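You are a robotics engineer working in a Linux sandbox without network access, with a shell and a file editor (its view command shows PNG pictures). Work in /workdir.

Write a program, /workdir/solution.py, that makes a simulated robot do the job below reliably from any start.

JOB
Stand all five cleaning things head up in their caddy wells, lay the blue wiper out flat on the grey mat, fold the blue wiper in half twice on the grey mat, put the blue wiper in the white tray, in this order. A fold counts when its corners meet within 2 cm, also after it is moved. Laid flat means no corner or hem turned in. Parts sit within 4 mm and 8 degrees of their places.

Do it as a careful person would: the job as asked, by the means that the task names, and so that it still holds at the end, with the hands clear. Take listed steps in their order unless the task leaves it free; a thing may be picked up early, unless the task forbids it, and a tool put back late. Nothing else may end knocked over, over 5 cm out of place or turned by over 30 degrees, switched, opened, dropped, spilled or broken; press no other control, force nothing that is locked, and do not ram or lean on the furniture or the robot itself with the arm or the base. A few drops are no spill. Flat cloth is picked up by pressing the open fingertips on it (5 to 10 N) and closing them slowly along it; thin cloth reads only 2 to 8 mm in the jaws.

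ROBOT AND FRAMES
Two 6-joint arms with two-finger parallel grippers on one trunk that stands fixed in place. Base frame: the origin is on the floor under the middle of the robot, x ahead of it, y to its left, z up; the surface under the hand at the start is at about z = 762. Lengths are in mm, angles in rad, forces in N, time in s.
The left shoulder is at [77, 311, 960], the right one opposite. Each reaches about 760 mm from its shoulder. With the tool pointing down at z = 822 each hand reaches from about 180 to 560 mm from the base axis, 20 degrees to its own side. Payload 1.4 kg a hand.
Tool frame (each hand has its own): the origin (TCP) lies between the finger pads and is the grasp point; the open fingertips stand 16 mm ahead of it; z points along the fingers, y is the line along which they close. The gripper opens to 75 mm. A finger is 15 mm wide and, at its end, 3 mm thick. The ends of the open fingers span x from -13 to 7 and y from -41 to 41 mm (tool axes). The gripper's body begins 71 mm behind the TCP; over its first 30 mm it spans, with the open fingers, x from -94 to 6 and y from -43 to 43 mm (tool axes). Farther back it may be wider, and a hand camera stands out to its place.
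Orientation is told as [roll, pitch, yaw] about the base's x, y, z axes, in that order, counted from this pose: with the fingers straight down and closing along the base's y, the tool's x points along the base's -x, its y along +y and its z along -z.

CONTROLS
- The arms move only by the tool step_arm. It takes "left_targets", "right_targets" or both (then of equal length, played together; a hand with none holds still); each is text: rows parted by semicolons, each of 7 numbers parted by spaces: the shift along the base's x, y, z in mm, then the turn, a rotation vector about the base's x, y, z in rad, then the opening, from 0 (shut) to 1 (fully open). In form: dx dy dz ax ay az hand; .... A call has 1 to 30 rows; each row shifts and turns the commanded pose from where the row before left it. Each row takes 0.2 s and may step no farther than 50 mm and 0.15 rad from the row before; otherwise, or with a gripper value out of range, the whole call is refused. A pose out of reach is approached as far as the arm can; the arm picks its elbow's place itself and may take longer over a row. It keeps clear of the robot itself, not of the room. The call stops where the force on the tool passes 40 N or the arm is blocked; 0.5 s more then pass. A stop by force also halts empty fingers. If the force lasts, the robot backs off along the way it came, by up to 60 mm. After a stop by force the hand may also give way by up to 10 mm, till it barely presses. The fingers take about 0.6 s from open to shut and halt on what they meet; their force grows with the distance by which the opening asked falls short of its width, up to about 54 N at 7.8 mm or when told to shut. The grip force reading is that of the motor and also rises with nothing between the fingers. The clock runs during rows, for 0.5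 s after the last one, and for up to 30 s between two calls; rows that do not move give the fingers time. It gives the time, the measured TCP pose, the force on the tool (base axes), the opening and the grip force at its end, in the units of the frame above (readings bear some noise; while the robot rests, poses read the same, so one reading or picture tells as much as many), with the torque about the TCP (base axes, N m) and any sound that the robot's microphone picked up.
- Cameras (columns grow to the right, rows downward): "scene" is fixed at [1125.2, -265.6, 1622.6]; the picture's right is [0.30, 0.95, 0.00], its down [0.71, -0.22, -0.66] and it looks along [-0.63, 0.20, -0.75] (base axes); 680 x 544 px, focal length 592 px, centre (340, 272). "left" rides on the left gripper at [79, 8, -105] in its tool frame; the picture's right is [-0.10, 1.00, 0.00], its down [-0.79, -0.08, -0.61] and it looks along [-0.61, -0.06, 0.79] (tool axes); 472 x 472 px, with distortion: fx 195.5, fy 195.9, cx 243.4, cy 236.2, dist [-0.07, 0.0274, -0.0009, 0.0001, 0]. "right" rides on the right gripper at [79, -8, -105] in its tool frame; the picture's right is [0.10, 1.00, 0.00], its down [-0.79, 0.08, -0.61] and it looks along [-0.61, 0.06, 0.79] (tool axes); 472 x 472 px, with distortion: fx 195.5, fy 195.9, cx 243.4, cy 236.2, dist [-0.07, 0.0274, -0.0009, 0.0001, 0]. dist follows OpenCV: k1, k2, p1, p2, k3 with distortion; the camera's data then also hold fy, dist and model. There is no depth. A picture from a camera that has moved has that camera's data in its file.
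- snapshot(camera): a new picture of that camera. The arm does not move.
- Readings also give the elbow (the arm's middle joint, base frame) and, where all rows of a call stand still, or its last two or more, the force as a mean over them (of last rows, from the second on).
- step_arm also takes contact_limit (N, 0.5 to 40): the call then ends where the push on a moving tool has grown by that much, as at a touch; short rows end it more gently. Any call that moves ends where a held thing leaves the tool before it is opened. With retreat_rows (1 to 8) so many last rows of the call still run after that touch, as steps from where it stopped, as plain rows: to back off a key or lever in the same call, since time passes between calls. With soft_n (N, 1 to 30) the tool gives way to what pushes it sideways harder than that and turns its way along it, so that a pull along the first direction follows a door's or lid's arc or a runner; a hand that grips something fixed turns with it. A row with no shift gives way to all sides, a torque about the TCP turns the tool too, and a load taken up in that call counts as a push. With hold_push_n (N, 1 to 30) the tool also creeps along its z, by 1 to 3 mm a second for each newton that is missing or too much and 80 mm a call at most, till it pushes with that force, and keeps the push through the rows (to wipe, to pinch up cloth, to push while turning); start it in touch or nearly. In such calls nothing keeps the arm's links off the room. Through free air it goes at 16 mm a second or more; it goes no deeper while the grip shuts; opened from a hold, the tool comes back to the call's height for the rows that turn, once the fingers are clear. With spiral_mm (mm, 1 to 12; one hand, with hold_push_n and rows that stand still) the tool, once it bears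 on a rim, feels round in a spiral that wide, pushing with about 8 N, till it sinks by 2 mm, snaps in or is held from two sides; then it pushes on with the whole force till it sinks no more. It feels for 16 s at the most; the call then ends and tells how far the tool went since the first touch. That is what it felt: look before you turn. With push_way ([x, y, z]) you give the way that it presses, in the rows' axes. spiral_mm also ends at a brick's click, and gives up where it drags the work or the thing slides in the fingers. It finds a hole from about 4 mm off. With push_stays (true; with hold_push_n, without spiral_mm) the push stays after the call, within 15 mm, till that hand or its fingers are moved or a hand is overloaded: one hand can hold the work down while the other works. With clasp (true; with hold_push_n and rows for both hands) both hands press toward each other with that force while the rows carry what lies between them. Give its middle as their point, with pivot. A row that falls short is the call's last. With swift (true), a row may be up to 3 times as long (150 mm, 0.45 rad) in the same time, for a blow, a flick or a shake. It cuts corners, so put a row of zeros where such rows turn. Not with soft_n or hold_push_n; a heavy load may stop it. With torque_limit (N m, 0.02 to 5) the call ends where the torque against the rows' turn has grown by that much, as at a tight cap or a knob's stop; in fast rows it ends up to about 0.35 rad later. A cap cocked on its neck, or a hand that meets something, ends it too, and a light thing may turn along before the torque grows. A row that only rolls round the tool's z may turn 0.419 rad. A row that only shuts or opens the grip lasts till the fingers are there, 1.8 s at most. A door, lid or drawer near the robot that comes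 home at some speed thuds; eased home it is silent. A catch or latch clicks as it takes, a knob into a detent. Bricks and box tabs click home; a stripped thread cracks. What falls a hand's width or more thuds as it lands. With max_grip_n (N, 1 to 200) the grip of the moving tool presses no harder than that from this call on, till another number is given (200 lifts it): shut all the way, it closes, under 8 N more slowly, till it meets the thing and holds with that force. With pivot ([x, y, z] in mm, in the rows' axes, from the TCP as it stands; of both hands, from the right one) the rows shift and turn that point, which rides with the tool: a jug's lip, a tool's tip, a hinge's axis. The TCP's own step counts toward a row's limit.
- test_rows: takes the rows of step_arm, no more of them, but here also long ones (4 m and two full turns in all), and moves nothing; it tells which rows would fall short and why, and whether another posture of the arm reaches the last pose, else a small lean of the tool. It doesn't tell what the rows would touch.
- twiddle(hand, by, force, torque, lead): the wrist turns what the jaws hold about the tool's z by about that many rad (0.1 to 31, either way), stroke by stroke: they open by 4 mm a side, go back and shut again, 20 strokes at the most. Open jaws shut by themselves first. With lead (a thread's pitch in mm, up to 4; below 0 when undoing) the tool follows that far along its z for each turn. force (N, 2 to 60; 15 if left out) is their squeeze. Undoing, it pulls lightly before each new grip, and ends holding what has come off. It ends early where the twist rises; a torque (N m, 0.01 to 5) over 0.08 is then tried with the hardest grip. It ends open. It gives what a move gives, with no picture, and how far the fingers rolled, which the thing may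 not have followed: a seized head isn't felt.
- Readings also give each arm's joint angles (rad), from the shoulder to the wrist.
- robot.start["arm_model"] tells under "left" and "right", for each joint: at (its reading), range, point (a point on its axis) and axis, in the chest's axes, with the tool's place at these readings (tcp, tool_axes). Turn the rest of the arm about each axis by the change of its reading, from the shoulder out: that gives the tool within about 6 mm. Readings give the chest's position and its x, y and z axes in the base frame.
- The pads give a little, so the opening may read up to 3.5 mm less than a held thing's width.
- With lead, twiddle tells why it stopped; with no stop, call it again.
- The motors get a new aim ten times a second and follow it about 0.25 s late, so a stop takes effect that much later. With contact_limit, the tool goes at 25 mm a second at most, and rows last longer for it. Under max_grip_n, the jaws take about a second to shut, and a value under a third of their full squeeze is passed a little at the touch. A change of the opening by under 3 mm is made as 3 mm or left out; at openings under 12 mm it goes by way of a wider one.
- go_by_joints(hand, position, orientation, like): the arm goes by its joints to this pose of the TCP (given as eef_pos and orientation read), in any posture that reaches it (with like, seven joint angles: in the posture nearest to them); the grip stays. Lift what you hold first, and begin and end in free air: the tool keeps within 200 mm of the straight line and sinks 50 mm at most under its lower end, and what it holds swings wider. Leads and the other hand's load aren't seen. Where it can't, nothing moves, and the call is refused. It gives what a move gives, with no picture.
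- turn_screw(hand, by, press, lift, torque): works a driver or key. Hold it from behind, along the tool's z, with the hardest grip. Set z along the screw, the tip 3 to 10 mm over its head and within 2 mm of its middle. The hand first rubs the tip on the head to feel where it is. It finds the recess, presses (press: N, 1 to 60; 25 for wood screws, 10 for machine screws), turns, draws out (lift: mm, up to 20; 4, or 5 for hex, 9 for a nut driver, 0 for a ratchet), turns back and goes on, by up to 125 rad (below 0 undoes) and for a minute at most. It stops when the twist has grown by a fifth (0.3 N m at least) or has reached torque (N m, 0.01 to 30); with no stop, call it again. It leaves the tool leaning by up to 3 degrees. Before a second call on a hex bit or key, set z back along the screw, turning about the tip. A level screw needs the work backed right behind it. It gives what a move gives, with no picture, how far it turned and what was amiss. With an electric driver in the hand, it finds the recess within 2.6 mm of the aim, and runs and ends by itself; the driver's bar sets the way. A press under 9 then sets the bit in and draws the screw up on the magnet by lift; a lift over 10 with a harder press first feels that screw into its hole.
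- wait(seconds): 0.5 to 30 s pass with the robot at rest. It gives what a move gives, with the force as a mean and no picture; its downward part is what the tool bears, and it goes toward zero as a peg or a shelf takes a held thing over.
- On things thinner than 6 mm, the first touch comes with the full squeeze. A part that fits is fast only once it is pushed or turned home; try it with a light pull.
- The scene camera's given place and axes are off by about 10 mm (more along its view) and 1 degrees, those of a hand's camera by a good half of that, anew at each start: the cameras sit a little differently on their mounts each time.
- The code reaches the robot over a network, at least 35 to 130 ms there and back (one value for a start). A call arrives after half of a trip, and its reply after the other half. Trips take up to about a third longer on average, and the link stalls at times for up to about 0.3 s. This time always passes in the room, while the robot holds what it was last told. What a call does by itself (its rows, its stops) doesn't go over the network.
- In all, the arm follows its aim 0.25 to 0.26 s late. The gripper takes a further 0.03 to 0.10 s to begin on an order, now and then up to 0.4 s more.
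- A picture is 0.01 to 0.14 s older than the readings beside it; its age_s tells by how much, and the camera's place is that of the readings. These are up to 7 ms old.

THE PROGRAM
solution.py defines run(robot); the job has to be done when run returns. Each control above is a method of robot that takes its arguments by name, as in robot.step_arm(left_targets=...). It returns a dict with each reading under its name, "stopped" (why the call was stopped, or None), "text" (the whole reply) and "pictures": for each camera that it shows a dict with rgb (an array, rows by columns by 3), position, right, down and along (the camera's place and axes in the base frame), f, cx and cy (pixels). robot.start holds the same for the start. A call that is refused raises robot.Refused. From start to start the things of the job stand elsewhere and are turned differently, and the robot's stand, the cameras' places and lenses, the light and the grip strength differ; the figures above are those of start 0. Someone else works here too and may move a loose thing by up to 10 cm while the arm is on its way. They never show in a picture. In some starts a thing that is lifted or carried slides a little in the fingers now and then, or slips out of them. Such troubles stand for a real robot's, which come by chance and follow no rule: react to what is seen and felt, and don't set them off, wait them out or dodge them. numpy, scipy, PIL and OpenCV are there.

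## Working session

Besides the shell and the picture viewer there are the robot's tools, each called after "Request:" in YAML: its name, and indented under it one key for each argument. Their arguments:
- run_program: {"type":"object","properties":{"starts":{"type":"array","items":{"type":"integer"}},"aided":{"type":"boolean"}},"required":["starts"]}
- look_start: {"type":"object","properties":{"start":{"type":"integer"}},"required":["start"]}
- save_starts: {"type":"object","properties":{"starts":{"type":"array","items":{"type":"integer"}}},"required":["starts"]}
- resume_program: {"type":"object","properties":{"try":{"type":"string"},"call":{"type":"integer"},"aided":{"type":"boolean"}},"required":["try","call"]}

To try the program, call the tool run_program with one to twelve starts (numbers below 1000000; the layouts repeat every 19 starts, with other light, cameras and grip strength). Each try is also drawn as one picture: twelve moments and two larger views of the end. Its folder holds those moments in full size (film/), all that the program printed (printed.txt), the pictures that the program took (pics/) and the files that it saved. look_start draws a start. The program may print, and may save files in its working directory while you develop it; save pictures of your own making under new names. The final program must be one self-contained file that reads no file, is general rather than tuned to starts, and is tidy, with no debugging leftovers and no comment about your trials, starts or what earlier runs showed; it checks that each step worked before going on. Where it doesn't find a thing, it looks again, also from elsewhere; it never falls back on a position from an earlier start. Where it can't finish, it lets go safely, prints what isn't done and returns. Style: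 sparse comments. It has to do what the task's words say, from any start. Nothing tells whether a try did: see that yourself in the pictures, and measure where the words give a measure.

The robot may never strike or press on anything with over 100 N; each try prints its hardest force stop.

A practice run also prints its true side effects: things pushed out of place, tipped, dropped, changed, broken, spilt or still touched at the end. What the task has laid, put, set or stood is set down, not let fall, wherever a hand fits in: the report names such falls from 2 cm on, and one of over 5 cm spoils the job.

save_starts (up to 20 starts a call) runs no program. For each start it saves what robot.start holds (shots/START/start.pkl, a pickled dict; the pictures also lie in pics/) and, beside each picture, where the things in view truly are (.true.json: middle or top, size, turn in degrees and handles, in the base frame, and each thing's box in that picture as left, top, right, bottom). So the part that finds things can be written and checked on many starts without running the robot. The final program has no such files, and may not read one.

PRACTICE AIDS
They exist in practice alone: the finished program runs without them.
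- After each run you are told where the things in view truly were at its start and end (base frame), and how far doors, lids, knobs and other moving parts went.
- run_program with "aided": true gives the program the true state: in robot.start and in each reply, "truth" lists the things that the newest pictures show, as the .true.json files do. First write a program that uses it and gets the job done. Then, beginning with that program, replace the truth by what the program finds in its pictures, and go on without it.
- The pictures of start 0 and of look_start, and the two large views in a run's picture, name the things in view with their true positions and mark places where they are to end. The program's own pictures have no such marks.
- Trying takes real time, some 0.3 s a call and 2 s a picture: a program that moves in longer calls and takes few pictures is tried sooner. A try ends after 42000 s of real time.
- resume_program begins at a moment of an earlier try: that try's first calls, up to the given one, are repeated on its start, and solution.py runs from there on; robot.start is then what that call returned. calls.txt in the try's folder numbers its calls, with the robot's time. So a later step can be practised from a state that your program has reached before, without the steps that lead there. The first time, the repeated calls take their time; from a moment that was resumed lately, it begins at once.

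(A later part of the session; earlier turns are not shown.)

```bash
cd /workdir && sed -n 311,620p src/cloth.py; cat src/sheet.py
```

```text
        return arm in self.holds

    def offer(self):
        """Turns the hanging wiper until the left hand catches it."""
        for spin in (-0.5, 0.5, -1.3, 1.3):
            self.carry({self.right: at_tip(HOOK, upright(spin))}, 30)
            if self.catch():
                return
            self.rig.play(self.route({self.left: shifted(self.left.aim, -110 * self.left.aim[:3, 2])}))
        raise Trouble("the left hand doesn't catch the blue wiper")

    def lay(self, way, yaws):
        """Hangs the wiper taut between the hands and draws it down on the mat, going ahead (1) or back (-1)."""
        def poses(spots, span):
            splays = [np.interp(spot[2] - MAT_TOP, (40, 250), (0, 0.25)) for spot in spots]
            return {arm: [at_tip(spot + arm.sign * span / 2 * Y, rot(-arm.sign * splay * X) @ upright(yaws[arm])[:3, :3])
                          for spot, splay in zip(spots, splays)] for arm in yaws}

        span, middle = norm(self.left.tip - self.right.tip), vec(400, self.mat[1] - 15, MAT_TOP)
        rises = (poses([middle + vec(dx, 0, z), middle + 320 * Z], span) for z in (200, 120) for dx in (0, 50, -50))
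        rise = self.first_allowed(({arm: [arm.aim, shifted(arm.aim, 50 * Z), *path] for arm, path in rise.items()} for rise in rises), Y, 0)
        self.carry(rise, 25, Y)
        span = self.tighten(SIDE - 82, Y)
        STATE["tag"] = "hang"; self.rig.look("scene")  #DBG
        shifts = ((0, 0), (15, 0), (-15, 0), (0, -15), (30, 0), (-30, 0), (-15, -25), (15, -25), (0, -50))
        steps = lambda drag: ((SIDE + drag, SIDE + 2), (SIDE + drag - 70, SIDE - 26), (drag - 10, 45), (drag - 45, 20), (0, 6))
        lays = self.first_allowed((poses([self.place(dx, dy) + vec(way * (SIDE / 2 - 10 - back), 0, z) for back, z in steps(drag)], span)
                                   for drag in (100, 80, 60) for dx, dy in shifts), Y, 5)
        self.carry(lays, about=Y)
        STATE["tag"] = "down"; self.rig.look("scene")  #DBG

    def place(self, dx=0, dy=0):
        """Where on the mat the wiper is to lie: within easy reach, and away from the caddy."""
        caddy = self.rig.solids["caddy"]
        crowded = caddy.gap(self.mat + np.outer(np.linspace(-150, 150, 7), X) + vec(0, SIDE / 2, 10)).min() < 110
        return self.mat + vec(np.clip(430 - self.mat[0], -15, 15) + dx, (-28 if crowded else np.clip(-self.mat[1], -12, 12)) + dy, 0)

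    def pair(self, first, second):
        """Pinches at two points that close along the line between them."""
        right, left = sorted((first, second), key=lambda point: point[1])
        share = np.clip((norm(left - right) - 165) / 45, 0, 1)
        return {self.right: Pinch(right, unit(right - left), 45, share), self.left: Pinch(left, unit(left - right), 45, share)}

    def at_hem(self, sheet, first, second):
        """Pinches on the edge between two corners, which follow each other counter-clockwise."""
        first, second = (sheet.corner_near(point).point for point in (first, second))
        along = unit(second - first)
        edges = [sheet.edge_point(point, np.cross(along, Z)) for point in (first + 31 * along, second - 31 * along)]
        return self.pair(*(edge + 11 * np.cross(Z, along) for edge in edges))

    def hems(self):
        """Pairs of corners that may be the ends of a clean hem, the likeliest first."""
        sheet, found = self.sheet, []
        for a, b in itertools.permutations(sheet.corners, 2):
            along, edge = b.point - a.point, sheet.stretch(a.index, b.index)
            bulge = np.cross(edge - a.point, unit(along))[:, 2]
            if 230 < norm(along) < SIDE + 30 and len(edge) * sheet.CELL < 1.5 * norm(along) and abs(unit(along)[1]) > 0.4:
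                cost = (abs(norm(along) - SIDE) / 40 + np.abs(np.r_[bulge[:30], bulge[-30:]]).max() / 15 + np.ptp(bulge) / 70
                        + sum(max(0, abs(corner.angle - 1.55) - 0.15) for corner in (a, b)) * 2 + 0.1 * (along[1] < 0) + 0.7 * (along[1] * self.way > 0))
                if self.doubled:
                    # The crease lies nearest, and a true corner has trailed farthest.
                    cost += (sheet.ring[:, 0].max() - max(a.point[0], b.point[0])) / 40 + 0.8 * (along[0] > 30) + 3 * (along[1] < 0)
                found.append((cost, a.point, b.point))
        return sorted(found, key=lambda hem: hem[0])

    def on_mat(self, points=None, margin=0):
        return (np.abs(apply(inv(self.rig.mat.pose), self.sheet.ring if points is None else points)[:, :2]) < MAT_HALF - margin).all()

    def nearer_first(self, point):
        return sorted(self.rig.arms.values(), key=lambda arm: -arm.sign * point[1])

    def examine(self, corners):
        """Improves the outline round these corners by a close look at each."""
        rig = self.rig
        for corner in sorted(corners, key=lambda corner: -corner[0]):
            arm = self.nearer_first(corner)[0]
            far = corner[0] > self.sheet.middle[0]
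            goals = (leaned(arm, at_tip(corner + vec(-20 if far else 75, 0, z), upright(0)))[0] for z in (60, 100, 140))
            goal = next((goal for goal in goals if room(arm.balls([goal], 75), rig.solids.values()).min() > 12), None)
            if goal is not None:
                if apart(arm.balls([goal], 75), rig.other(arm).balls([rig.other(arm).aim])).min() < 60:
                    rig.park(rig.other(arm))
                rig.travel(arm, goal, 1.0)
                STATE["tag"] = "examine"  #DBG
                self.sheet.refine(rig.learn(arm), corner, 130)

    def stance(self, pinch, arms):
        return next(((arm, stances[0][1]) for arm in arms if (stances := self.stances(arm, pinch, None))), (None, None))

    def iron(self, corner, out, reach):
        """Pins the cloth with one finger, sweeps a turned-up corner outward with the other and presses it down."""
        rig, width, tilt = self.rig, min(75, reach - 6), 0.15
        pinch = Pinch(corner - (reach - width / 2 - 9) * out, out, width, 1 + 18 / width, 4, -tilt)
        arm, poses = self.stance(pinch, self.nearer_first(corner))
        if not arm:
            return
        _, end, begin = poses
        rig.park(rig.other(arm))
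        rig.travel(arm, leaned(arm, shifted(begin, 65 * Z))[0], 0.0)
        STATE["tag"] = "hover"; rig.look(arm.side)  #DBG
        lag = self.lower({arm: begin}, 25)[arm]
        swept = shifted(end, width / 2 * tilt * Z)
        flat = at_tip(tip_of(end), rot((tilt + 0.03) * np.cross(Z, out)) @ end[:3, :3])
        pushes = [arm.pushing(T, -pinch.force * Z) for T in [begin, begin, *between(begin, swept, 8), *between(swept, flat, 3), flat, flat]]
        path = np.array([shifted(T, lag) for T in [*between(shifted(begin, 25 * Z), begin, 3), *pushes]])
        rig.play({arm: leaned(arm, path, Y, 0.02)}, {arm: np.r_[[0] * 4, np.linspace(0, 1, 9), [1] * 5] * width / 75})
        STATE["tag"] = "opened"; rig.look(arm.side); log("ironed", arm.tip - tip_of(flat), arm.force)  #DBG
        rig.play(self.route({arm: shifted(arm.aim, 65 * Z)}, 15))

    def press(self, poses):
        """Sets shut fingers lightly down on the wiper."""
        for arm in poses:
            self.rig.travel(arm, poses[arm][0], 0.0)
        downs = {arm: poses[arm][1] for arm in poses}
        lags = self.lower(downs)
        self.rig.move({arm: [shifted(T, lags[arm]), shifted(arm.pushing(T, -3 * Z), lags[arm])] for arm, T in downs.items()}, 8)

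    def smooth(self, done):
        """Strokes two corners apart that lie too near each other, which draws a ripple out; gives their numbers."""
        rig, corners = self.rig, self.sheet.quad()
        spots = corners + 50 * unit(self.sheet.middle - corners)
        lacks = [(SIDE * np.sqrt(2 - (i - j) % 2) - norm(corners[i] - corners[j]), i, j)
                 for i, j in itertools.permutations(range(4), 2) if i // 2 <= j // 2 and {i, j} not in done]
        for lack, i, j in sorted(lacks, reverse=True):
            if lack > 15 and (poses := self.choose({self.right: easiest(self.right, spots[i]), self.left: easiest(self.left, spots[j])})):
                stroke = min(lack / 2 + 18, 32) * unit(spots[j] - spots[i])
                with suppress(Trouble):
                    downs = {arm: poses[arm][1] for arm in poses}
                    paths = self.route({arm: shifted(T, arm.sign * stroke) for arm, T in downs.items()}, 5, starts=downs)
                    if rig.clearance(paths, 0).min() > 5:
                        rig.park()
                        self.press(poses)
                        STATE["tag"] = "smooth"; before = {arm: arm.tip for arm in poses}  #DBG
                        rig.play({arm: [arm.pushing(T, -4 * Z) for T in path] for arm, path in paths.items()})
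                        log("NOTE smooth", i, j, round(lack), [round((arm.tip - before[arm]) @ unit(stroke)) for arm in poses], *[arm.force for arm in poses])  #DBG
                        rig.play(self.route({arm: shifted(arm.pose, 50 * Z) for arm in poses}, 12))
                        return {i, j}
        return None

    def flaws(self):
        """How far the spread wiper is from flat in size and along its hems; how blunt the corners are, which curl and which are turned in."""
        sheet = self.sheet
        corners = lambda: (sheet.misfit(SIDE, SIDE)[2], [sheet.corner_near(corner).angle for corner in sheet.quad()])
        from_afar = corners()
        self.examine(sheet.quad())
        blunt, angles = np.stack([from_afar, corners()], 1)
        size, stray, _ = sheet.misfit(SIDE, SIDE)
        log("NOTE flaws", round(size), round(stray), *blunt.round(), angles.sum(0), "true", miss_of(self))  #DBG
        # A near corner that stands up looks whole from beyond, but blunt from close by.
        standing = (2 * blunt[1] - blunt[0]) * (1, 0, 0, 1)
        turned = (angles.sum(0) > 4.1) & (blunt.min(0) > 7) | (blunt.min(0) > 13) | (standing > 30)
        if standing.max() > 10:
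            self.curl = np.sign(standing[3] - standing[0])
        return size, stray, blunt.max(0), turned | (standing > 8.5) | (blunt.max(0) >= 10) & (blunt.min(0) >= 5), turned

    def across(self, sheet, share):
        """Pinches on the left and right hems, this share of the way from the near corners to the far ones."""
        corners, pinches = sheet.quad(), {}
        for arm, near, far in ((self.right, *corners[:2]), (self.left, *corners[:1:-1])):
            along = unit(far - near)
            out = arm.sign * np.cross(Z, along)
            point = sheet.edge_point(near + share * (far - near), out) - 20 * out
            pinches[arm] = Pinch(point, heading(max(bearing(along), bearing(point - arm.chain.base) - 0.45)), 42)
        return pinches

    def abreast(self, yaws, spots, span, leans=(0, 0, 0)):
        """Poses with the hands to the left and right of these spots, tilted ahead as they near the level z = 0."""
        def held(arm, spot):
            tilt, lean = np.interp(spot[2], (30, 120), (0.7, 0)), np.interp(spot[2], (8, 40), (leans[arm.sign], leans[0]))
            return at_tip(spot + arm.sign * span / 2 * Y, rot(-tilt * Y) @ tool_pose((0, 0, 0), yaws[arm], lean, -arm.sign * np.pi / 2)[:3, :3])

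        return {arm: [held(arm, spot) for spot in spots] for arm in yaws}

    def lay_doubled(self, yaws, drop, ends=None):
        """Draws the hanging wiper taut and lays it down toward the robot, doubled along the line between the hands."""
        def lay(leans, drag, end, aside):
            steps = ((drop + drag, drop + 7), (drop + drag - 80, drop - 21), (drag - 35, 40), (drag - 70, 20), (0, 8))
            spots = np.array([vec(back, 0, z) for back, z in steps])
            if slanting:
                # A corner hangs beyond each hand: the left one is trailed out sideways, the right one is kept off the mat.
                spots += [(0, 20, 0), (0, 20, 0), (0, 20, 25), (0, -5, 15), (0, -40, 3)]
            spots[0, 1] += aside
            paths = self.abreast(yaws, spots, span, leans)
            paths[self.right] = [shifted(T, slanting * z * Z) for T, z in zip(paths[self.right], (0, 0, 25, 40, 52))]
            return {arm: end @ [*path, shifted(path[-1], vec(0, 45 * arm.sign, 7))] for arm, path in paths.items()}

        def hangs_free(drag, end, aside):
            edge = apply(end, np.array([(drop + drag - back, aside + np.sign(aside) * (SIDE / 2 - back), 20) for back in (0, 30)]))
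            return not aside or min(solid.gap(edge).min() for solid in self.rig.solids.values()) > 3

        slanting = yaws is not self.sideways
        about = None if slanting else X
        span = self.tighten(SIDE - 42, about) + 5
        STATE["tag"] = "hang"; self.rig.look("scene")  #DBG
        if ends is None:
            x, y = max(self.mat[0] - 170, 315), min(self.place()[1], self.mat[1] - np.clip(self.mat[1] / 2, -12, 42))
            ends = [pose((x + dx, y + dy, MAT_TOP)) for dx in (0, 15, 30, 50) for dy in (0, 15, -10, 30, -30, 55, -55)]
        # A curled near corner would be tucked under, unless the hem comes down moving away from that side.
        asides = [self.curl * aside for aside in (80, 60, 40) if self.curl and not slanting] + [0]
        ways = ((drag, end, aside) for aside in asides for drag in (110, 95, 80, 60) for end in ends)
        # How far both hands lean inward in the air, where it makes the layers billow, and the left and the right one at the end.
        leanings = [(0, 0, 0)] if slanting else [(0, 0, 0.3), (0.1, 0.3, 0.3)]
        paths = self.first_allowed((lay(leans, *way) for way in ways if hangs_free(*way) for leans in leanings), about, 4)
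        log("NOTE brush", self.curl, (tip_of(paths[self.right][0]) - tip_of(paths[self.right][4])).round(), -paths[self.left][0][1, 2].round(1))  #DBG
        self.carry({arm: path[:-1] for arm, path in paths.items()}, 18, about)
        STATE["tag"] = "down"; self.rig.look("scene")  #DBG

    def slip_off(self, *arms):
        """Draws the fingers sideways off the crease."""
        left = unit(level(self.left.tip - self.right.tip))
        paths = self.route({arm: [arm.aim, shifted(arm.aim, 45 * arm.sign * left + 7 * Z)] for arm in arms}, 8)
        self.rig.play(paths, {arm: max(0.2, arm.opening) for arm in arms})
        self.withdraw(*arms)
        self.doubled, self.way = not self.holds, 0

    def lift_ridge(self, share):
        self.take(lambda sheet: self.across(sheet, share), self.sideways)
        x, y, _ = (self.left.tip + self.right.tip) / 2
        middle = vec(x, min(y, 45), MAT_TOP + share * SIDE + 10)
        self.carry(self.abreast(self.sideways, [middle], norm(self.left.tip - self.right.tip)), about=X)

    def lay_slanting(self):
        """Doubles the wiper along a line beside its diagonal, which leaves one whole hem bare."""
        left, right = self.left, self.right
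        yaws = {right: -1.2, left: -np.pi / 2}
        self.hang_up()
        self.offer()
        self.carry(self.abreast(yaws, [vec(440, self.mat[1] / 2 - 20, MAT_TOP + 290)], norm(left.tip - right.tip) - 20))
        self.lay_doubled(yaws, 243)
        self.rig.grip({right: 0.5}, 4)
        self.slip_off(right, left)

    def lay_square(self, limit):
        """Lays the wiper out by its best hem, if there is one that the hands can get at."""
        log("NOTE hems", [round(float(h[0]), 1) for h in self.hems()[:3]])  #DBG
        yaws = {self.right: 0.0, self.left: 0.0}
        for cost, first, second in self.hems():
            if cost < limit and self.choose(self.at_hem(self.sheet, first, second), yaws):
                judge(self, "hem", first, second)  #DBG
                self.take(lambda sheet: self.at_hem(sheet, first, second), yaws)
                self.doubled, self.way = False, np.sign(second[1] - first[1])
                self.lay(self.way, yaws)
                self.unpinch()
                return True
        return False

    def tidy(self):
        """Strokes out ripples and irons curled corners; tells whether the wiper then lies flat, and whether a corner stays turned in."""
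        stroked, ironed, self.curl = [], False, 0
        while True:
            size, stray, blunt, curled, turned = self.flaws()
            if len(stroked) < 3 and blunt.max() < 27 and (pair := self.smooth(stroked)):
                stroked.append(pair)
            elif curled.any() and size < 24 and not ironed:
                ironed = True
                for corner, depth in zip(self.sheet.quad()[curled], blunt[curled]):
                    with suppress(Trouble):
                        self.iron(corner, unit(corner - self.sheet.middle), np.clip(2 * depth + 15, 52, 81))
            else:
                return size < 18 and stray < 9 and not turned.any() and self.on_mat(), turned.any() and size < 24 and stray < 30
            self.survey()

    def turn_over(self, share):
        """Brings the underside up, so that what was tucked under can be ironed."""
        self.lift_ridge(share)
        self.lay_doubled(self.sideways, share * SIDE - 15)
        self.slip_off(self.right, self.left)
        self.survey()
        corners = self.sheet.quad()
        self.examine(corners[1:3])
        for k, blunt in zip((1, 2), self.sheet.misfit(SIDE, share * SIDE)[2][1:3]):
            log("NOTE turned", k, round(blunt))  #DBG
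            if blunt > 9:
                out = unit(unit(corners[k] - corners[k - 1]) + unit(corners[k] - corners[k + 1]))
                self.iron(corners[k], out, np.clip(2 * blunt + 15, 52, 81))
        self.survey()
        self.lay_square(6)

    def spread(self):
        lays = self.doubt = 0
        for left in range(40, -1, -1):
            late()  #DBG
            try:
                sheet = self.survey()
                checkpoint(self.rig, "spread", doubled=self.doubled, layered=self.layered, stage=0)  #DBG
                flat, turned = self.tidy() if max(sheet.misfit(SIDE, SIDE)[:2]) < 40 else (False, False)
                if flat:
                    return
                if not left:
                    break
                lays += 1
                shares = [share for share in (0.69, 0.64, 0.57) if turned and self.choose(self.across(self.sheet, share), self.sideways)]
                if lays < 6 and shares:
                    self.turn_over(shares[0])
                elif lays > 4 or sheet.area < (0.4 if self.doubled else 0.75) * SIDE ** 2 or not self.lay_square(2.6):
                    lays = 0
                    self.lay_slanting()
            except Trouble as trouble:  #DBG
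                log("TROUBLE", trouble, why())  #DBG
                """  #DBG
            except Trouble:
                """  #DBG
                self.doubled &= not self.holds
                self.let_go()
            self.doubt = 40
        raise Trouble("the blue wiper could not be laid flat")
def crossing(first, second):
    """Where two level lines, each a point and a direction, meet."""
    (p, u), (q, v) = first, second
    sine = np.cross(u, v)[2]
    return p + u * np.cross(q - p, v)[2] / (sine if abs(sine) > 1e-3 else 1e-3)


def line_through(points):
    ux, uy, x, y = cv2.fitLine(np.float32(points[:, :2]), cv2.DIST_HUBER, 2.0, 0.01, 0.01).ravel()
    return vec(x, y, MAT_TOP), vec(ux, uy, 0)


Corner = namedtuple("Corner", "index point inward angle")


class Sheet:
    """The wiper's outline as seen from above, pieced together from pictures."""

    CELL = 2.0
    GRID = np.stack(np.meshgrid(np.arange(140, 900, CELL), np.arange(-720, 520, CELL), [MAT_TOP], indexing="ij"), -1)[:, :, 0]

    def __init__(self, view, solids=(), z=MAT_TOP):
        self.z = z
        self.blue, self.shown = view.evidence(self.GRID + (z + 1.5 - MAT_TOP) * Z, "wiper")
        self.clear(np.any([solid.gap(self.GRID + 5 * Z) < 5 for solid in solids], 0))

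    def clear(self, cells):
        self.blue[cells], self.shown[cells] = 0, True
        self.trace()

    def refine(self, view, centre, radius=90):
        """Takes a part of the outline from a closer picture; what stands up is cut back by both pictures."""
        near = np.linalg.norm((self.GRID - centre)[..., :2], axis=-1) < radius
        blue, shown = view.evidence(self.GRID[near] + (self.z + 1.5 - MAT_TOP) * Z, "wiper")
        if shown[self.blue[near] > 0.5].any() and blue[shown & (self.blue[near] > 0.5)].mean() < 0.4:
            raise Trouble("the blue wiper isn't where it was seen")
        most = ndimage.maximum_filter(np.where(self.shown, self.blue, 1), 9)[near]
        self.blue[near] = np.where(shown, np.minimum(blue, most), self.blue[near])
        self.shown[near] |= shown
        self.trace()

    def trace(self):
        mask = cv2.morphologyEx(np.uint8(self.blue > 0.55), cv2.MORPH_OPEN, np.ones((2, 2), np.uint8), anchor=(0, 0))
        mask = np.roll(mask, (1, 1), (0, 1))
        contour = max(cv2.findContours(mask, cv2.RETR_EXTERNAL, cv2.CHAIN_APPROX_NONE)[0], key=cv2.contourArea, default=None)
        if contour is None or cv2.contourArea(contour) * self.CELL ** 2 < 4000:
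            raise Trouble("the blue wiper isn't in sight")
        ring = ndimage.gaussian_filter1d(self.GRID[contour[:, 0, 1], contour[:, 0, 0]], 1.0, axis=0, mode="wrap")
        twice = np.cross(ring, np.roll(ring, -1, 0))[:, 2].sum()
        ring = np.concatenate([ring, ring[:1]])[::1 if twice > 0 else -1]
        run = np.r_[0, np.cumsum(np.linalg.norm(np.diff(ring, axis=0), axis=1))]
        self.ring = np.stack([np.interp(np.arange(0, run[-1], self.CELL), run, ring[:, k]) for k in range(3)], 1)
        self.area = abs(twice) / 2 + run[-1] * self.CELL / 2
        self.box = np.c_[cv2.boxPoints(cv2.minAreaRect(np.float32(self.ring[:, :2]))), np.full(4, MAT_TOP)]
        self.middle = self.box.mean(0)
        self.corners = self.find_corners()

    def stretch(self, first, last):
        return self.ring[np.arange(first, first + (last - first) % len(self.ring) + 1) % len(self.ring)]

    def find_corners(self):
        before, after = (unit(np.roll(self.ring, k, 0) - self.ring) for k in (12, -12))
        angles = np.arctan2(np.cross(after, before)[:, 2], (after * before).sum(1)) % (2 * np.pi)
        corners = []
        for k in np.flatnonzero((angles == ndimage.minimum_filter1d(angles, 21, mode="wrap")) & (angles < 2.5)):
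            point = crossing(line_through(self.stretch(k - 14, k - 3)), line_through(self.stretch(k + 3, k + 14)))
            corners.append(Corner(k, point if norm(point - self.ring[k]) < 7 else self.ring[k], unit(before[k] + after[k]), angles[k]))
        return corners

    def corner_near(self, point):
        return min(self.corners, key=lambda corner: norm(corner.point - point) + 15 * corner.angle)

    def edge_point(self, point, out):
        """The outermost place of the outline on a line through the point."""
        aside = np.abs(np.cross(self.ring - point, out)[:, 2])
        reach = ((self.ring - point) @ out)[aside < max(6, aside.min() + 1)]
        return point + out * np.median(reach[reach > reach.max() - 8])

    def quad(self):
        """The corners at which the outline's sides would meet: near right, far right, far left, near left."""
        corners = self.box[np.argsort([bearing(corner - self.middle) for corner in self.box])]
        for reach in (40, 20):
            lines = []
            for a, b in zip(corners, np.roll(corners, -1, 0)):
                along, across = (self.ring - a) @ (b - a) / norm(b - a) ** 2, np.cross(self.ring - a, unit(b - a))[:, 2]
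                side = self.ring[(np.abs(along - 0.5) < 0.42) & (np.abs(across) < reach)]
                lines.append(line_through(side) if len(side) > 20 else (a, unit(b - a)))
            corners = np.array([crossing(lines[k - 1], lines[k]) for k in range(4)])
        return corners

    def misfit(self, length, width):
        """By how many mm the outline departs from a rectangle: in its sides' lengths, in their course, and at each corner."""
        corners = self.quad()
        ends = np.roll(corners, -1, 0)
        sides = np.linalg.norm(ends - corners, axis=1)
        size = min(np.abs(sides - np.tile(pair, 2)).max() for pair in ((length, width), (width, length)))
        gaps = np.linalg.norm(self.ring[:, None] - corners, axis=2)
        strays = np.abs([np.cross(self.ring - a, unit(b - a))[:, 2] for a, b in zip(corners, ends)]).min(0)
        return float(size), float(strays[gaps.min(1) > 30].max()), gaps.min(0)
```

```bash
cd /workdir && cat fl.sh; ./fl.sh 138 164 165 166 167 169 170 171 172 173 174 175 2>&1 | cut -c1-1800
```

```text
#!/bin/bash
# fl.sh NNN starts... : spreading history by flaw checks
r=$1; shift
for s in "$@"; do echo -n "== $s"; grep 'NOTE flaws\|ironed\|NOTE smooth\|CHOICE\|NOTE turned\|PAIRS 1\|NOTE hems\|NOTE tip\|TROUBLE' runs/${r}_start$s/dbg.txt | sed 's/ xy .*//; s/NOTE //; s/ironed.*/iron/; s/\(smooth . . [0-9]*\).*/\1/; s/\. \+/ /g; s/\.\]/]/g; s/\[ */[/g; s/^\[[0-9]* #\([0-9]*\)\]/\1/; s/CHOICE //; s/^\([0-9]*\) drag.*/\1 HANG#\1/; s/flaws //; s/tip \[[-0-9]* [-0-9]* -\([0-9]*\).*/L\1/; s/ [lr] reach.*//; s/TROUBLE /!/' | awk '{ if ($2 ~ /^[0-9]/) printf "\n%s", $0; else {$1=""; printf " |%s", $0} }'; echo; done
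== 164 | HANG#221 | L260 | L281 | hems [1.4, 3.1, 5.8] | hem [0 1] [2 2]
314 9 3 [5 2 2 3] [5 2 2 2] [3.6 3.4 3.4 3.3] true [5 2 2 8] | PAIRS 1 [8 7] | !SETBACK the second fold came out askew | HANG#373 | L274 | hems [3.4, 6.7, 10.7] | HANG#416 | L286 | hems [0.5, 5.6, 15.3] | hem [1 0] [3 2]
495 13 4 [4 1 6 2] [5 1 5 4] [3.2 3.2 3.4 3.6] true [5 2 9 7] | smooth 1 3 16
515 4 4 [0 1 3 4] [1 1 4 4] [3.2 3.3 3.2 3.7] true [4 3 9 6] | PAIRS 1 [8 4] | HANG#599 | L338 | hems [1.5, 2.1, 5.7] | hem [1 0] [1 1]
689 9 6 [2 1 7 0] [2 1 8 5] [3.2 3.3 3.8 3.7] true [3 3 11 10] | iron
707 9 5 [1 1 7 1] [3 1 8 3] [3.3 3.3 3.8 3.5] true [3 3 10 9] | PAIRS 1 [5 5]
== 165 | HANG#197 | L326 | hems [1.2, 2.2, 5.6] | hem [2 1] [3 4]
277 19 6 [7 7 3 1] [7 5 2 1] [3.6 3.6 3.4 3.4] true [7 8 6 6] | smooth 3 2 19
298 17 4 [4 7 4 2] [4 5 3 1] [3.7 3.6 3.5 3.5] true [3 8 3 5] | smooth 0 3 17
319 3 6 [6 5 3 2] [5 3 2 1] [3.7 3.6 3.6 3.4] true [5 7 3 3] | PAIRS 1 [6 8] | !SETBACK the fingers don't hold the blue wiper | !SETBACK the fingers don't hold the blue wiper | HANG#406 | !the hands can't get at the blue wiper | HANG#421 | L308 | hems [0.8, 7.0, 12.0] | hem [0 1] [3 2]
501 14 5 [5 2 4 3] [4 3 5 0] [3.4 3.4 3.5 3.5] true [4 3 7 2] | PAIRS 1 [7 7] | !SETBACK the second fold came out askew | HANG#561 | !there is no room for the left arm | HANG#581 | !the fingers don't hold the blue wiper | HANG#607 | L177 | !the blue wiper hangs folded | HANG#634 | L228 | !the blue wiper hangs folded | HANG#662 | L210 | !the blue wiper hangs folded | HANG#691 | L250 | hems [5.3, 7.0, 11.0] | HANG#735 | L299 | hems [1.4, 1.7, 6.7] | hem [0 1] [3 40]
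814 47 13 [8 8 16 10] [7 9 7 13] [3.7 3.6 4.2 3.5] true [6 10 52 10] | smooth 0 2 52
835 52 9 [5 1 18 6] [4 2 9 10] [3.7 3.5 4.3 3.4] true [3 5 52 8] | smooth 1 2 52
856 46 10 [4 1 20 7] [4 1 12 10] [3.7 3.6 4.5 3.4] true [4 4 56 8] | hems [0.9] | hem [2 3] [4 3] | !LATE
== 166 | HANG#206 | L326 | L335 | hems [0.3, 3.1, 5.7] | hem [2 1] [2 2]
299 10 3 [8 3 5 1] [7 3 2 1] [3.9 3.4 3.3 3.5] true [5 4 4 5] | PAIRS 1 [6 6] | HANG#379 | L334 | hems [0.3, 3.5, 5.7] | hem [0 1] [2 2]
456 8 4 [10 2 4 3] [8 2 3 4] [3.9 3.4 3.5 3.5] true [8 5 5 6] | PAIRS 1 [8 6] | !SETBACK the right arm was stopped on its way | !SETBACK there is no room to take the folded wiper | HANG#543 | L339 | hems [0.9, 4.2, 6.4] | hem [0 1] [2 3]
617 12 5 [9 1 2 4] [6 0 3 6] [3.9 3.5 3.4 3.5] true [5 5 4 7] | PAIRS 1 [7 4]
== 167 | HANG#189 | L328 | hems [0.7, 4.4, 6.1] | hem [0 1] [1 3]
264 8 4 [7 1 3 2] [5 1 4 2] [3.6 3.3 3.4 3.2] true [5 4 3 10] | smooth 1 3 17
283 7 5 [4 1 1 1] [2 0 1 1] [3.7 3.4 3.4 3.2] true [3 4 3 5] | PAIRS 1 [6 7] | HANG#364 | !the hands can't get at the blue wiper | HANG#379 | L254 | HANG#421 | L305 | hems [0.8, 6.2, 11.9] | hem [2 3] [1 2]
499 8 3 [5 4 4 3] [2 5 3 3] [3.6 3.4 3.5 4 ] true [2 5 2 2] | PAIRS 1 [5 5] | HANG#580 | L304 | hems [0.5, 10.9, 11.5] | hem [0 3] [2 2]
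659 14 5 [2 2 5 3] [6 3 4 5] [3.2 3.3 3.5 3.2] true [14 5 3 7] | iron
676 12 6 [2 2 5 1] [4 2 4 3] [3.1 3.4 3.5 3.3] true [9 5 3 6] | PAIRS 1 [5 7]
== 169 | HANG#189 | L307 | hems [0.8, 4.0, 5.8] | hem [2 1] [2 5]
264 11 5 [6 3 4 1] [5 3 3 1] [3.6 3.4 3.7 3.3] true [5 4 3 5] | PAIRS 1 [4 6] | HANG#346 | L268 | !there is no room to lay the blue wiper down | HANG#388 | L219 | !the blue wiper hangs folded | HANG#416 | L199 | !the blue wiper hangs folded | HANG#444 | L299 | hems [4.3, 11.4] | HANG#487 | L258 | L252 | !there is no room to lay the blue wiper down | HANG#544 | L287 | hems [0.9, 4.3, 11.7] | hem [3 0] [2 4]
625 28 9 [8 10 7 3] [6 13 2 8] [3.5 4.5 3.7 3.8] true [4 21 11 16] | smooth 3 2 28
646 16 10 [7 10 11 2] [3 12 9 6] [3.6 4.4 3.8 3.7] true [6 18 7 16] | smooth 1 3 20
667 6 6 [6 11 8 1] [2 13 6 10] [3.6 4.5 3.8 3.7] true [5 21 4 17] | iron | iron
695 8 6 [6 13 8 2] [2 14 7 7] [3.6 4.5 3.8 3.3] true [5 21 5 14] | turned 1 2 | turned 2 2 | hems [2.0, 9.5] | hem [2 1] [14 1]
763 9 5 [14 3 10 9] [13 2 12 6] [4.4 3.3 4.3 3.9] true [22 4 19 5] | iron | iron
789 9 6 [8 3 11 9] [7 4 12 8] [3.7 3.4 4.3 3.8] true [15 5 20 6] | turned 1 3 | turned 2 5 | hems [0.9, 8.9] | hem [3 0] [1 3] | !LATE
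== 170 | HANG#250 | L284 | hems [0.7, 6.4, 11.3] | hem [2 1] [5 3]
329 18 8 [8 2 4 4] [6 4 2 1] [3.3 3.3 3.3 3.5] true [6 3 10 4] | smooth 3 2 18
350 8 5 [9 3 4 4] [5 4 1 2] [3.5 3.4 3.4 3.5] true [6 2 7 3] | PAIRS 1 [6 7] | HANG#429 | L258 | !there is no room to lay the blue wiper down | HANG#481 | L351 | hems [1.4, 1.9, 6.5] | hem [2 3] [1 6]
561 16 4 [1 2 5 3] [5 3 2 0] [3.2 3.4 3.5 2.9] true [3 2 5 9] | smooth 3 2 16
582 10 5 [1 2 6 6] [4 4 2 1] [3.3 3.5 3.5 3.6] true [2 2 5 3] | PAIRS 1 [17 35] | !SETBACK the first fold came out askew | hems [2.6, 5.3, 8.8] | hem [1 0] [14 4] | HANG#641 | L266 | !there is no room to lay the blue wiper down | HANG#684 | L257 | !there is no room to lay the blue wiper down | HANG#727 | L261 | !there is no room to lay the blue wiper down | HANG#769 | L256 | !there is no room to lay the blue wiper down | HANG#810 | L237 | !there is no room to lay the blue wiper down | !LATE
== 171 | HANG#221 | L294 | L296 | L288 | hems [2.3, 5.3, 5.7] | hem [0 1] [2 3]
337 12 5 [10 3 1 4] [7 3 1 4] [3.8 3.4 3.5 3.3] true [5 3 6 9] | iron
355 13 3 [8 2 2 3] [4 2 2 3] [3.3 3.3 3.4 3.3] true [3 3 6 9] | PAIRS 1 [7 6] | HANG#436 | L325 | hems [0.6, 6.9, 11.5] | hem [2 1] [1 1]
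525 13 7 [3 7 3 0] [2 8 2 1] [3.3 3.7 3.4 3.5] true [7 8 5 4] | PAIRS 1 [6 8] | !SETBACK the finger doesn't get under the blue wiper | HANG#569 | L309 | hems [0.4, 6.0, 12.1] | hem [0 3] [2 0]
647 15 6 [20 3 3 2] [18 4 2 3] [4.6 3.5 3.4 3.7] true [26 4 6 5] | smooth 3 2 15
667 15 4 [17 3 4 5] [14 4 3 5] [4.6 3.5 3.4 3.9] true [23 4 6 5] | smooth 0 3 15
687 5 4 [12 2 3 4] [16 2 1 5] [4.4 3.5 3.4 3.7] true [22 3 5 3] | iron
706 4 4 [17 2 3 3] [16 3 2 4] [4.5 3.5 3.4 3.6] true [23 3 5 3] | turned 1 13 | iron | turned 2 2 | hems [2.8, 8.7] | hem [1 2] [9 3]
783 4 3 [5 9 2 9] [3 3 1 7] [3.5 3.7 3.5 3.8] true [2 12 4 5] | PAIRS 1 [10 1] | !SETBACK the second fold came out askew | HANG#840 | L253 | !there is no room to lay the blue wiper down | !LATE
== 172 | HANG#221 | L272 | hems [0.7, 3.1, 6.3] | hem [0 1] [1 1]
299 16 6 [9 2 3 3] [7 2 3 3] [3.8 3.3 3.4 3.3] true [6 4 5 10] | smooth 1 3 17
320 7 6 [6 2 1 3] [3 2 1 2] [3.9 3.5 3.5 3.3] true [4 3 4 6] | PAIRS 1 [6 6] | HANG#402 | L127 | !the blue wiper hangs folded | HANG#440 | L139 | !the blue wiper hangs folded | HANG#468 | L308 | hems [1.6, 2.7, 11.2] | hem [1 0] [3 3]
550 34 8 [5 3 4 3] [7 5 5 2] [3.2 3.5 3.4 3.7] true [9 4 13 8] | smooth 3 2 34
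570 14 6 [4 3 2 5] [4 6 1 6] [3.2 3.6 3.3 3.7] true [7 5 11 10] | PAIRS 1 [5 8] | !SETBACK the blue wiper doesn't lie folded in the tray | !SETBACK the white tray isn't in sight | HANG#662 | L269 | !there is no room to lay the blue wiper down | HANG#703 | L259 | L259 | hems [4.8, 5.1, 8.9] | HANG#764 | !the fingers don't hold the blue wiper | HANG#779 | L282 | L289 | L270 | !LATE
== 173 | !the flux pen has slipped out of the fingers | HANG#255 | L324 | hems [0.9, 4.6, 6.0] | hem [0 1] [2 2]
332 6 4 [8 0 3 2] [6 0 3 0] [3.7 3.5 3.4 3.2] true [5 3 3 9] | PAIRS 1 [20 10] | !SETBACK the second fold came out askew | HANG#391 | L345 | hems [3.0, 10.9] | HANG#431 | L317 | hems [1.8, 6.8, 7.4] | hem [1 0] [5 1]
511 11 4 [7 19 2 2] [5 21 0 2] [3.4 4.7 3.6 3.6] true [5 41 4 2] | smooth 1 3 17
531 7 5 [1 21 3 5] [1 21 1 3] [3.4 4.6 3.6 3.7] true [5 40 4 2] | iron
548 6 4 [1 22 3 5] [1 22 0 3] [3.4 4.8 3.6 3.7] true [3 41 3 2] | turned 1 13 | turned 2 4 | hems [2.1, 9.1] | hems [2.3, 5.6, 9.2] | HANG#581 | L316 | hems [2.7, 4.2, 6.4] | HANG#621 | L316 | HANG#662 | L309 | hems [2.8, 6.8, 9.5] | HANG#704 | L326 | hems [0.5, 6.3, 9.1] | hem [0 3] [2 1]
780 8 9 [23 1 2 1] [27 2 2 1] [4.6 3.3 3.4 3.2] true [39 2 3 7] | iron
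798 12 5 [22 1 3 1] [25 3 1 1] [4.7 3.3 3.4 3.3] true [38 2 5 7] | turned 1 20 | turned 2 3 | hems [2.4, 8.9] | hem [1 2] [26 3] | !LATE
== 174 | HANG#191 | L314 | hems [0.9, 3.0, 5.0] | hem [2 1] [2 5]
266 10 4 [14 1 2 2] [8 2 3 3] [3.9 3.4 3.4 3.4] true [11 3 3 4] | iron
284 8 4 [11 1 2 2] [6 2 3 3] [3.6 3.4 3.4 3.4] true [11 2 3 4] | PAIRS 1 [4 6] | HANG#365 | L271 | hems [2.1, 6.3, 9.5] | hem [2 0] [8 1]
443 16 5 [24 1 0 6] [24 2 1 7] [4.5 3.3 3.2 3.5] true [42 7 4 6] | smooth 1 0 16
463 8 8 [27 3 1 3] [24 4 0 5] [4.5 3.3 3.3 3.5] true [43 5 5 4] | iron
481 7 8 [25 3 1 4] [25 3 1 5] [4.5 3.3 3.2 3.6] true [43 5 5 4] | turned 1 19 | iron | turned 2 3 | hems [9.6] | hems [9.8] | HANG#521 | L320 | hems [5.0, 9.7, 10.9] | HANG#564 | L322 | hems [1.1, 7.1, 9.6] | hem [1 0] [4 2]
643 7 5 [5 0 5 10] [3 2 6 5] [3.4 3.3 3.5 4 ] true [5 4 5 4] | iron
661 5 5 [5 1 5 7] [3 2 6 5] [3.4 3.3 3.5 3.8] true [5 4 4 3] | PAIRS 1 [12 32] | !SETBACK the first fold came out askew | hems [1.8, 6.0, 8.8] | hem [2 3] [4 8] | HANG#720 | L309 | hems [1.3, 6.5, 6.5] | hem [3 2] [2 2]
799 8 5 [5 2 6 3] [3 0 6 1] [3.5 3.3 3.5 3.7] true [2 2 6 6] | PAIRS 1 [5 8]
== 175 | HANG#222 | L311 | hems [0.5, 3.2, 6.4] | hem [2 1] [1 3]
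300 16 7 [6 3 8 2] [4 5 8 1] [3.7 3.3 3.6 3.3] true [4 9 6 3] | smooth 1 3 18
320 12 5 [3 2 4 1] [2 2 2 0] [3.6 3.3 3.7 3.4] true [5 2 2 3] | smooth 0 2 22
340 7 4 [4 0 5 0] [2 1 6 1] [3.6 3.4 3.7 3.3] true [3 4 3 5] | PAIRS 1 [5 5] | HANG#420 | L315 | hems [0.5, 3.4, 7.0] | hem [0 1] [1 2]
498 24 5 [3 2 9 5] [6 1 10 1] [3.7 3.3 3.6 3.5] true [5 8 9 3] | smooth 1 3 27
518 12 6 [1 1 3 2] [1 2 5 1] [3.7 3.4 3.7 3.5] true [4 2 5 5] | smooth 0 2 19
538 3 6 [4 1 4 1] [3 2 6 1] [3.6 3.5 3.7 3.5] true [2 4 4 4] | PAIRS 1 [4 9] | HANG#621 | L295 | hems [0.8, 3.2, 10.8] | hem [2 1] [2 16] | hems [1.3] | hem [2 1] [3 2]
728 15 5 [8 1 7 1] [5 2 4 5] [3.6 3.4 3.5 3.2] true [5 7 2 10] | smooth 1 0 15
748 8 6 [7 3 7 3] [4 2 4 3] [3.6 3.6 3.5 3.2] true [6 3 2 10] | PAIRS 1 [4 19] | !SETBACK the second fold came out askew | HANG#806 | L260 | !LATE
```

```bash
cd /workdir && for s in 170 169 165 172; do echo == $s; grep 'CHOICE drag\|NOTE tip\|NOTE caught\|span\|TROUBLE\|lifted' runs/138_start$s/dbg.txt | awk -F'#' '{split($2,a,"]"); if (a[1]>340) print}' | grep -v 'lifted left' | cut -c1-150 | sed 's/^\[[0-9]* //' | head -34; done
```

```text
== 170
#361] lifted right GAP 1.9
#365] span 259 [ 2.4 -3.3  1.6] [ 0.2  2.  -0.2]
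#429] CHOICE drag [0] [2.]
#438] lifted right GAP 0.0
#448] lifted right GAP 2.2
#460] NOTE tip [ -28.   59. -258.] left [[35, -53, 6], [47, -5, -6], [71, -66, 205], [10, -97, 234]]
#465] NOTE caught 1.9 [[12, -20, -44], [32, 50, -32], [46, -37, 154], [-15, -66, 182]]
#471] span 228 [ 3.2 -6.3  1.8] [-0.2  3.4 -0.5]
#472] TROUBLE there is no room to lay the blue wiper down r reach 0.30 0/14 j2 beam 62 room 62 alcohol dispenser; l reach 0.26 0/14 j2 beam 64 ro
#481] CHOICE drag [0] [3.]
#492] lifted right GAP 1.9
#504] NOTE tip [ -26.   32. -351.] left [[3, -46, 83], [35, -36, 352], [94, -7, 97], [13, -12, -33]]
#509] NOTE caught 1.8 [[-11, -92, 34], [31, -75, 301], [89, -51, 45], [-7, -53, -84]]
#514] span 335 [ 1.8 -2.1  0.7] [-0.5  1.8 -0.3]
#536] lifted right GAP 2.2
#541] span 215 [-2.5  1.6 -2.6] [-0.5  2.   0.7]
#592] lifted right GAP 1.8
#596] span 259 [ 2.4 -4.3  0.2] [ 1.1  2.  -0.3]
#607] TROUBLE SETBACK the first fold came out askew l reach 0.13 17/18 j3 beam 94 room 94 alcohol dispenser apart 178
#622] lifted right GAP 1.6
#628] span 204 [ 0.6 -4.   0.3] [1.9 3.4 1.9]
#641] CHOICE drag [0] [4.]
#650] lifted right GAP 2.7
#662] NOTE tip [ -52.    8. -266.] left [[94, 3, 201], [5, -9, 5], [21, -32, -4], [84, -3, 212]]
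#668] NOTE caught 1.8 [[75, -31, 150], [-11, -52, -44], [-11, -71, -55], [65, -37, 161]]
#674] span 239 [ 1.9 -5.   2. ] [1.1 4.4 0.8]
#675] TROUBLE there is no room to lay the blue wiper down r reach 0.29 0/14 j2 beam 62 room 62 alcohol dispenser; l reach 0.32 0/14 j2 beam 64 r
#684] CHOICE drag [1] [58.]
#692] lifted right GAP 2.5
#705] NOTE tip [ -30.   19. -257.] left [[-23, 14, -4], [24, -14, 228], [76, -11, 207], [3, 17, 0]]
#711] NOTE caught 6.5 [[-25, -7, -59], [13, -25, 174], [65, -22, 153], [18, -3, -48]]
#717] span 230 [ 1.5 -2.9  0.4] [1.  2.7 1.3]
#718] TROUBLE there is no room to lay the blue wiper down r reach 0.30 0/14 j2 beam 62 room 62 alcohol dispenser; l reach 0.29 0/14 j2 beam 64 r
#727] CHOICE drag [0] [8.]
== 169
#346] CHOICE drag [3] [2.]
#356] lifted right GAP 2.6
#368] NOTE tip [ -12.   43. -268.] left [[6, -70, 1], [47, -60, -8], [70, -38, 240], [42, -74, 229]]
#373] NOTE caught 2.0 [[-6, -51, -49], [4, -36, -58], [62, -22, 191], [33, -58, 179]]
#378] span 234 [ 1.2 -4.6  1.1] [-2.2  2.6 -1.9]
#379] TROUBLE there is no room to lay the blue wiper down r reach 0.22 11/14 j2 beam 62 room 62 alcohol dispenser; l reach 0.29 0/14 j2 beam 64 r
#388] CHOICE drag [1] [80.]
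#396] lifted right GAP 2.4
#409] NOTE tip [  48.    2. -219.] left [[-96, 7, 84], [-47, -5, 123], [-93, 48, 20], [1, -4, -5]]
#409] TROUBLE the blue wiper hangs folded l reach 0.90 4/5 j4 beam 132 room 132 alcohol dispenser apart 123
#416] CHOICE drag [2] [3.]
#424] lifted right GAP 3.1
#437] NOTE tip [  10.   -1. -199.] left [[16, -3, 207], [20, 5, 85], [22, 36, 184], [25, -4, 0]]
#437] TROUBLE the blue wiper hangs folded l reach 0.86 0/5 j2 beam 112 room 112 alcohol dispenser apart 125
#444] CHOICE drag [3] [34.]
#453] lifted right GAP 1.9
#466] NOTE tip [ -63.   52. -299.] left [[87, -77, 91], [5, -8, -8], [32, -107, 95], [83, -58, 262]]
#471] NOTE caught 1.9 [[95, -61, 45], [-16, 7, -48], [37, -90, 49], [90, -40, 216]]
#477] span 303 [ 0.8 -3.4  0.9] [2.1 1.9 0.9]
#487] CHOICE drag [1] [35.]
#495] lifted right GAP 2.4
#508] NOTE tip [  53.  -26. -258.] left [[-102, 50, 91], [-43, -6, 204], [-112, 53, 56], [7, -2, -9]]
#513] NOTE caught 0.0 [[-98, 15, 42], [-41, -35, 154], [-77, 32, 3], [11, -16, -56]]
#525] NOTE tip [  71.   13. -252.] left [[-102, -4, 75], [-17, -32, 219], [-127, -9, 42], [0, 5, -11]]
#530] NOTE caught 2.7 [[-10, 6, 29], [38, -30, 171], [-3, 0, -8], [51, -4, -59]]
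#534] span 188 [ 1.4 -4.  -0.8] [1.2 3.1 2.6]
#535] TROUBLE there is no room to lay the blue wiper down r reach 0.16 0/14 j2 beam 62 room 62 alcohol dispenser; l reach 0.34 0/14 j2 beam 64 r
#544] CHOICE drag [0] [110.]
#554] lifted right GAP 2.6
#567] NOTE tip [  -9.   16. -287.] left [[-1, 2, -7], [-3, 10, 135], [5, 18, 254], [35, -13, 50]]
#572] NOTE caught 1.9 [[-12, 2, -59], [8, -1, 90], [-1, 28, 205], [26, -18, 0]]
#578] span 283 [ 2.6 -2.5  2.1] [2.  1.7 0.3]
#600] lifted right GAP 1.5
#606] span 214 [ 2.2 -3.7  1.5] [0.3 1.4 0.3]
== 165
#385] TROUBLE SETBACK the fingers don't hold the blue wiper r reach 0.43 0/17 j3 beam 77 room 77 alcohol dispenser apart 348
#402] TROUBLE SETBACK the fingers don't hold the blue wiper r reach 0.43 0/17 j3 beam 91 room 91 alcohol dispenser apart 336
#406] CHOICE drag [0] [2.]
#416] lifted right GAP 0.0
#419] TROUBLE the hands can't get at the blue wiper r reach 0.33 0/1 j2 beam 171 room 140 alcohol dispenser apart 177
#421] CHOICE drag [0] [1.]
#430] lifted right GAP 1.8
#443] NOTE tip [ -44.   10. -308.] left [[45, 16, 59], [3, 6, -20], [61, -10, 102], [44, -36, 291]]
#448] NOTE caught 2.0 [[36, -9, 7], [10, -26, -73], [53, -27, 48], [48, -53, 239]]
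#454] span 308 [ 0.9 -2.   1.8] [ 0.1  1.7 -0.4]
#476] lifted right GAP 1.5
#481] span 218 [ 0.6 -2.4  1.4] [4.2 2.7 3.1]
#513] lifted right GAP 1.8
#517] span 260 [ 2.  -2.   0.2] [1.7 2.3 0.7]
#559] TROUBLE SETBACK the second fold came out askew r reach 0.31 0/19 j3 beam 164 room 140 alcohol dispenser apart 306
#561] CHOICE drag [0] [4.]
#569] lifted right GAP 1.5
#574] TROUBLE there is no room for the left arm l reach 0.13 20/21 j4 beam 158 room 140 alcohol dispenser apart 229
#581] CHOICE drag [3] [65.]
#591] lifted right GAP 0.0
#602] lifted right GAP 1.5
#603] TROUBLE the fingers don't hold the blue wiper r reach 0.22 13/27 j3 beam 191 room 140 alcohol dispenser apart 260
#607] CHOICE drag [0] [26.]
#615] lifted right GAP 2.2
#627] NOTE tip [  -1.   11. -177.] left [[63, -40, 132], [15, 25, 16], [54, -17, 10], [27, 9, 107]]
#627] TROUBLE the blue wiper hangs folded l reach 0.81 0/5 j2 beam 107 room 107 alcohol dispenser apart 133
#634] CHOICE drag [1] [33.]
#642] lifted right GAP 2.7
#655] NOTE tip [ -38.   22. -228.] left [[5, -15, -4], [48, -6, 195], [27, -9, 140], [72, 19, 0]]
#655] TROUBLE the blue wiper hangs folded l reach 0.71 4/5 j2 beam 95 room 95 alcohol dispenser apart 135
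#662] CHOICE drag [3] [50.]
#671] lifted right GAP 2.2
#684] NOTE tip [ -11.   49. -210.] left [[28, -51, 89], [11, -14, 1], [-18, -54, 4], [7, -57, 93]]
#684] TROUBLE the blue wiper hangs folded l reach 0.72 4/5 j2 beam 100 room 100 alcohol dispenser apart 135
== 172
#402] CHOICE drag [1] [3.]
#411] lifted right GAP 0.0
#421] lifted right GAP 2.6
#433] NOTE tip [   1.   21. -127.] left [[44, -70, 99], [56, -49, 88], [57, -54, 95], [39, -66, 111]]
#433] TROUBLE the blue wiper hangs folded l reach 0.69 0/5 j2 beam 110 room 110 alcohol dispenser apart 150
#440] CHOICE drag [2] [2.]
#449] lifted right GAP 1.9
#461] NOTE tip [ -12.    7. -139.] left [[-11, -40, 6], [-32, -23, 27], [13, -41, 6], [-15, -41, 14]]
#461] TROUBLE the blue wiper hangs folded l reach 0.72 0/5 j2 beam 108 room 108 alcohol dispenser apart 141
#468] CHOICE drag [2] [37.]
#478] lifted right GAP 1.8
#490] NOTE tip [ -11.  -51. -308.] left [[-40, 64, 17], [2, -7, -8], [24, 103, 171], [14, 77, 240]]
#496] NOTE caught 1.6 [[-12, 0, -31], [25, -54, -57], [38, 49, 125], [29, 26, 194]]
#502] span 301 [ 2.1 -2.7  0.3] [3.2 2.9 2.4]
#523] lifted right GAP 2.2
#530] span 208 [ 2.4 -7.2  2.3] [1.7 4.3 0.6]
#581] lifted right GAP 1.8
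#585] span 263 [ 2.7 -4.2  1.4] [1.4 3.3 0.7]
#649] TROUBLE SETBACK the blue wiper doesn't lie folded in the tray r reach 0.16 10/11 j2 beam 177 room 69 tray apart 496
#660] TROUBLE SETBACK the white tray isn't in sight r reach 0.24 6/7 j3 beam 236 room 140 alcohol dispenser apart 427
#662] CHOICE drag [1] [111.]
#671] lifted right GAP 1.8
#683] NOTE tip [   3.    3. -269.] left [[-3, -5, -11], [-69, 46, 133], [56, 30, 216], [29, -64, 22]]
#688] NOTE caught 1.9 [[50, -15, -58], [-26, 27, 79], [98, 30, 167], [78, -65, -25]]
#693] span 236 [ 1.6 -3.7  0.7] [0.3 3.1 0.3]
#694] TROUBLE there is no room to lay the blue wiper down r reach 0.28 10/14 j2 beam 62 room 62 alcohol dispenser; l reach 0.11 0/14 j2 beam 64 
#703] CHOICE drag [0] [53.]
#711] lifted right GAP 2.6
#723] NOTE tip [ -55.  -35. -259.] left [[63, 28, 266], [4, 31, 219], [15, -7, -7], [2, 104, 32]]
#729] NOTE caught 0.0 [[7, -32, 218], [-53, -29, 172], [-43, -69, -55], [-19, 36, -23]]
#741] NOTE tip [ -43.  -46. -259.] left [[50, 51, 270], [-6, 29, 221], [17, -11, -7], [-17, 81, 13]]
#747] NOTE caught 1.9 [[67, 33, 223], [12, 11, 174], [47, -15, -55], [1, 66, -34]]
#754] span 244 [ 3.1 -6.1  1.8] [2.8 3.7 1.4]
#764] CHOICE drag [2] [71.]
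```

```bash
cd /workdir && cat cv.py | head -30; W=520 python3 cv.py 6 260 138_170:620-860/survey 138_169:340-560/survey 138_165:545-740/survey
```

```text
# cv.py ncols size run_start:lo-hi[/tag,tag] ... : upright crops of hand views / scene crops round the cloth, with true corners
exec(open('dev.py').read())
nc,S=int(sys.argv[1]),int(sys.argv[2]); ims=[]
for a in sys.argv[3:]:
    a,_,tags=a.partition('/'); r,rg=a.split(':'); r=r.replace('_','_start'); D=load_run('runs/'+r)
    rgs=[list(map(int,x.split('-'))) for x in rg.split(',')]
    for e in D['log']:
        if not any(x[0]<=e['n']<=x[-1] for x in rgs) or tags and e['tag'] not in tags.split(','): continue
        v=view_of(e); t=tdict(e['truth'] or []).get('blue wiper'); im=np.clip(v.raw*v.image.mean((0,1))/v.raw.mean((0,1))*1.15,0,255).astype(np.uint8)
        c=fixed_of(D,np.array(t['own_corners'])) if t else np.zeros((0,3)); px=v.project(c)
        if e['cam']=='scene':
            m=ndimage.label(v.map('wiper')>.6)[0]; m=m==1+np.bincount(m.ravel())[1:].argmax(); ys,xs=np.nonzero(m)
            h=max(np.ptp(xs),np.ptp(ys))//2+14; o=vec((xs.min()+xs.max())//2-h,(ys.min()+ys.max())//2-h); w=2*h
        else:
            w=int(os.environ.get('W',260)); o=vec(243-w//2,215-w*.6)
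        s=S/w; A=np.array([[s,0,-o[0]*s],[0,s,-o[1]*s]])
        if e['cam']!='scene': A=np.array([[-1,0,S],[0,-1,S]])@np.r_[A,[[0,0,1]]]
        im=cv2.warpAffine(im,A,(S,S),flags=cv2.INTER_CUBIC)
        for k,p in enumerate(px): dots(im,A@np.r_[p,1],[(255,0,0),(0,255,0),(255,255,0),(255,0,255)][k],r=2)
        text(im,f"{r[9:]} #{e['n']} {e['tag']}"); ims.append(im)
save('a',grid(ims,nc))
```

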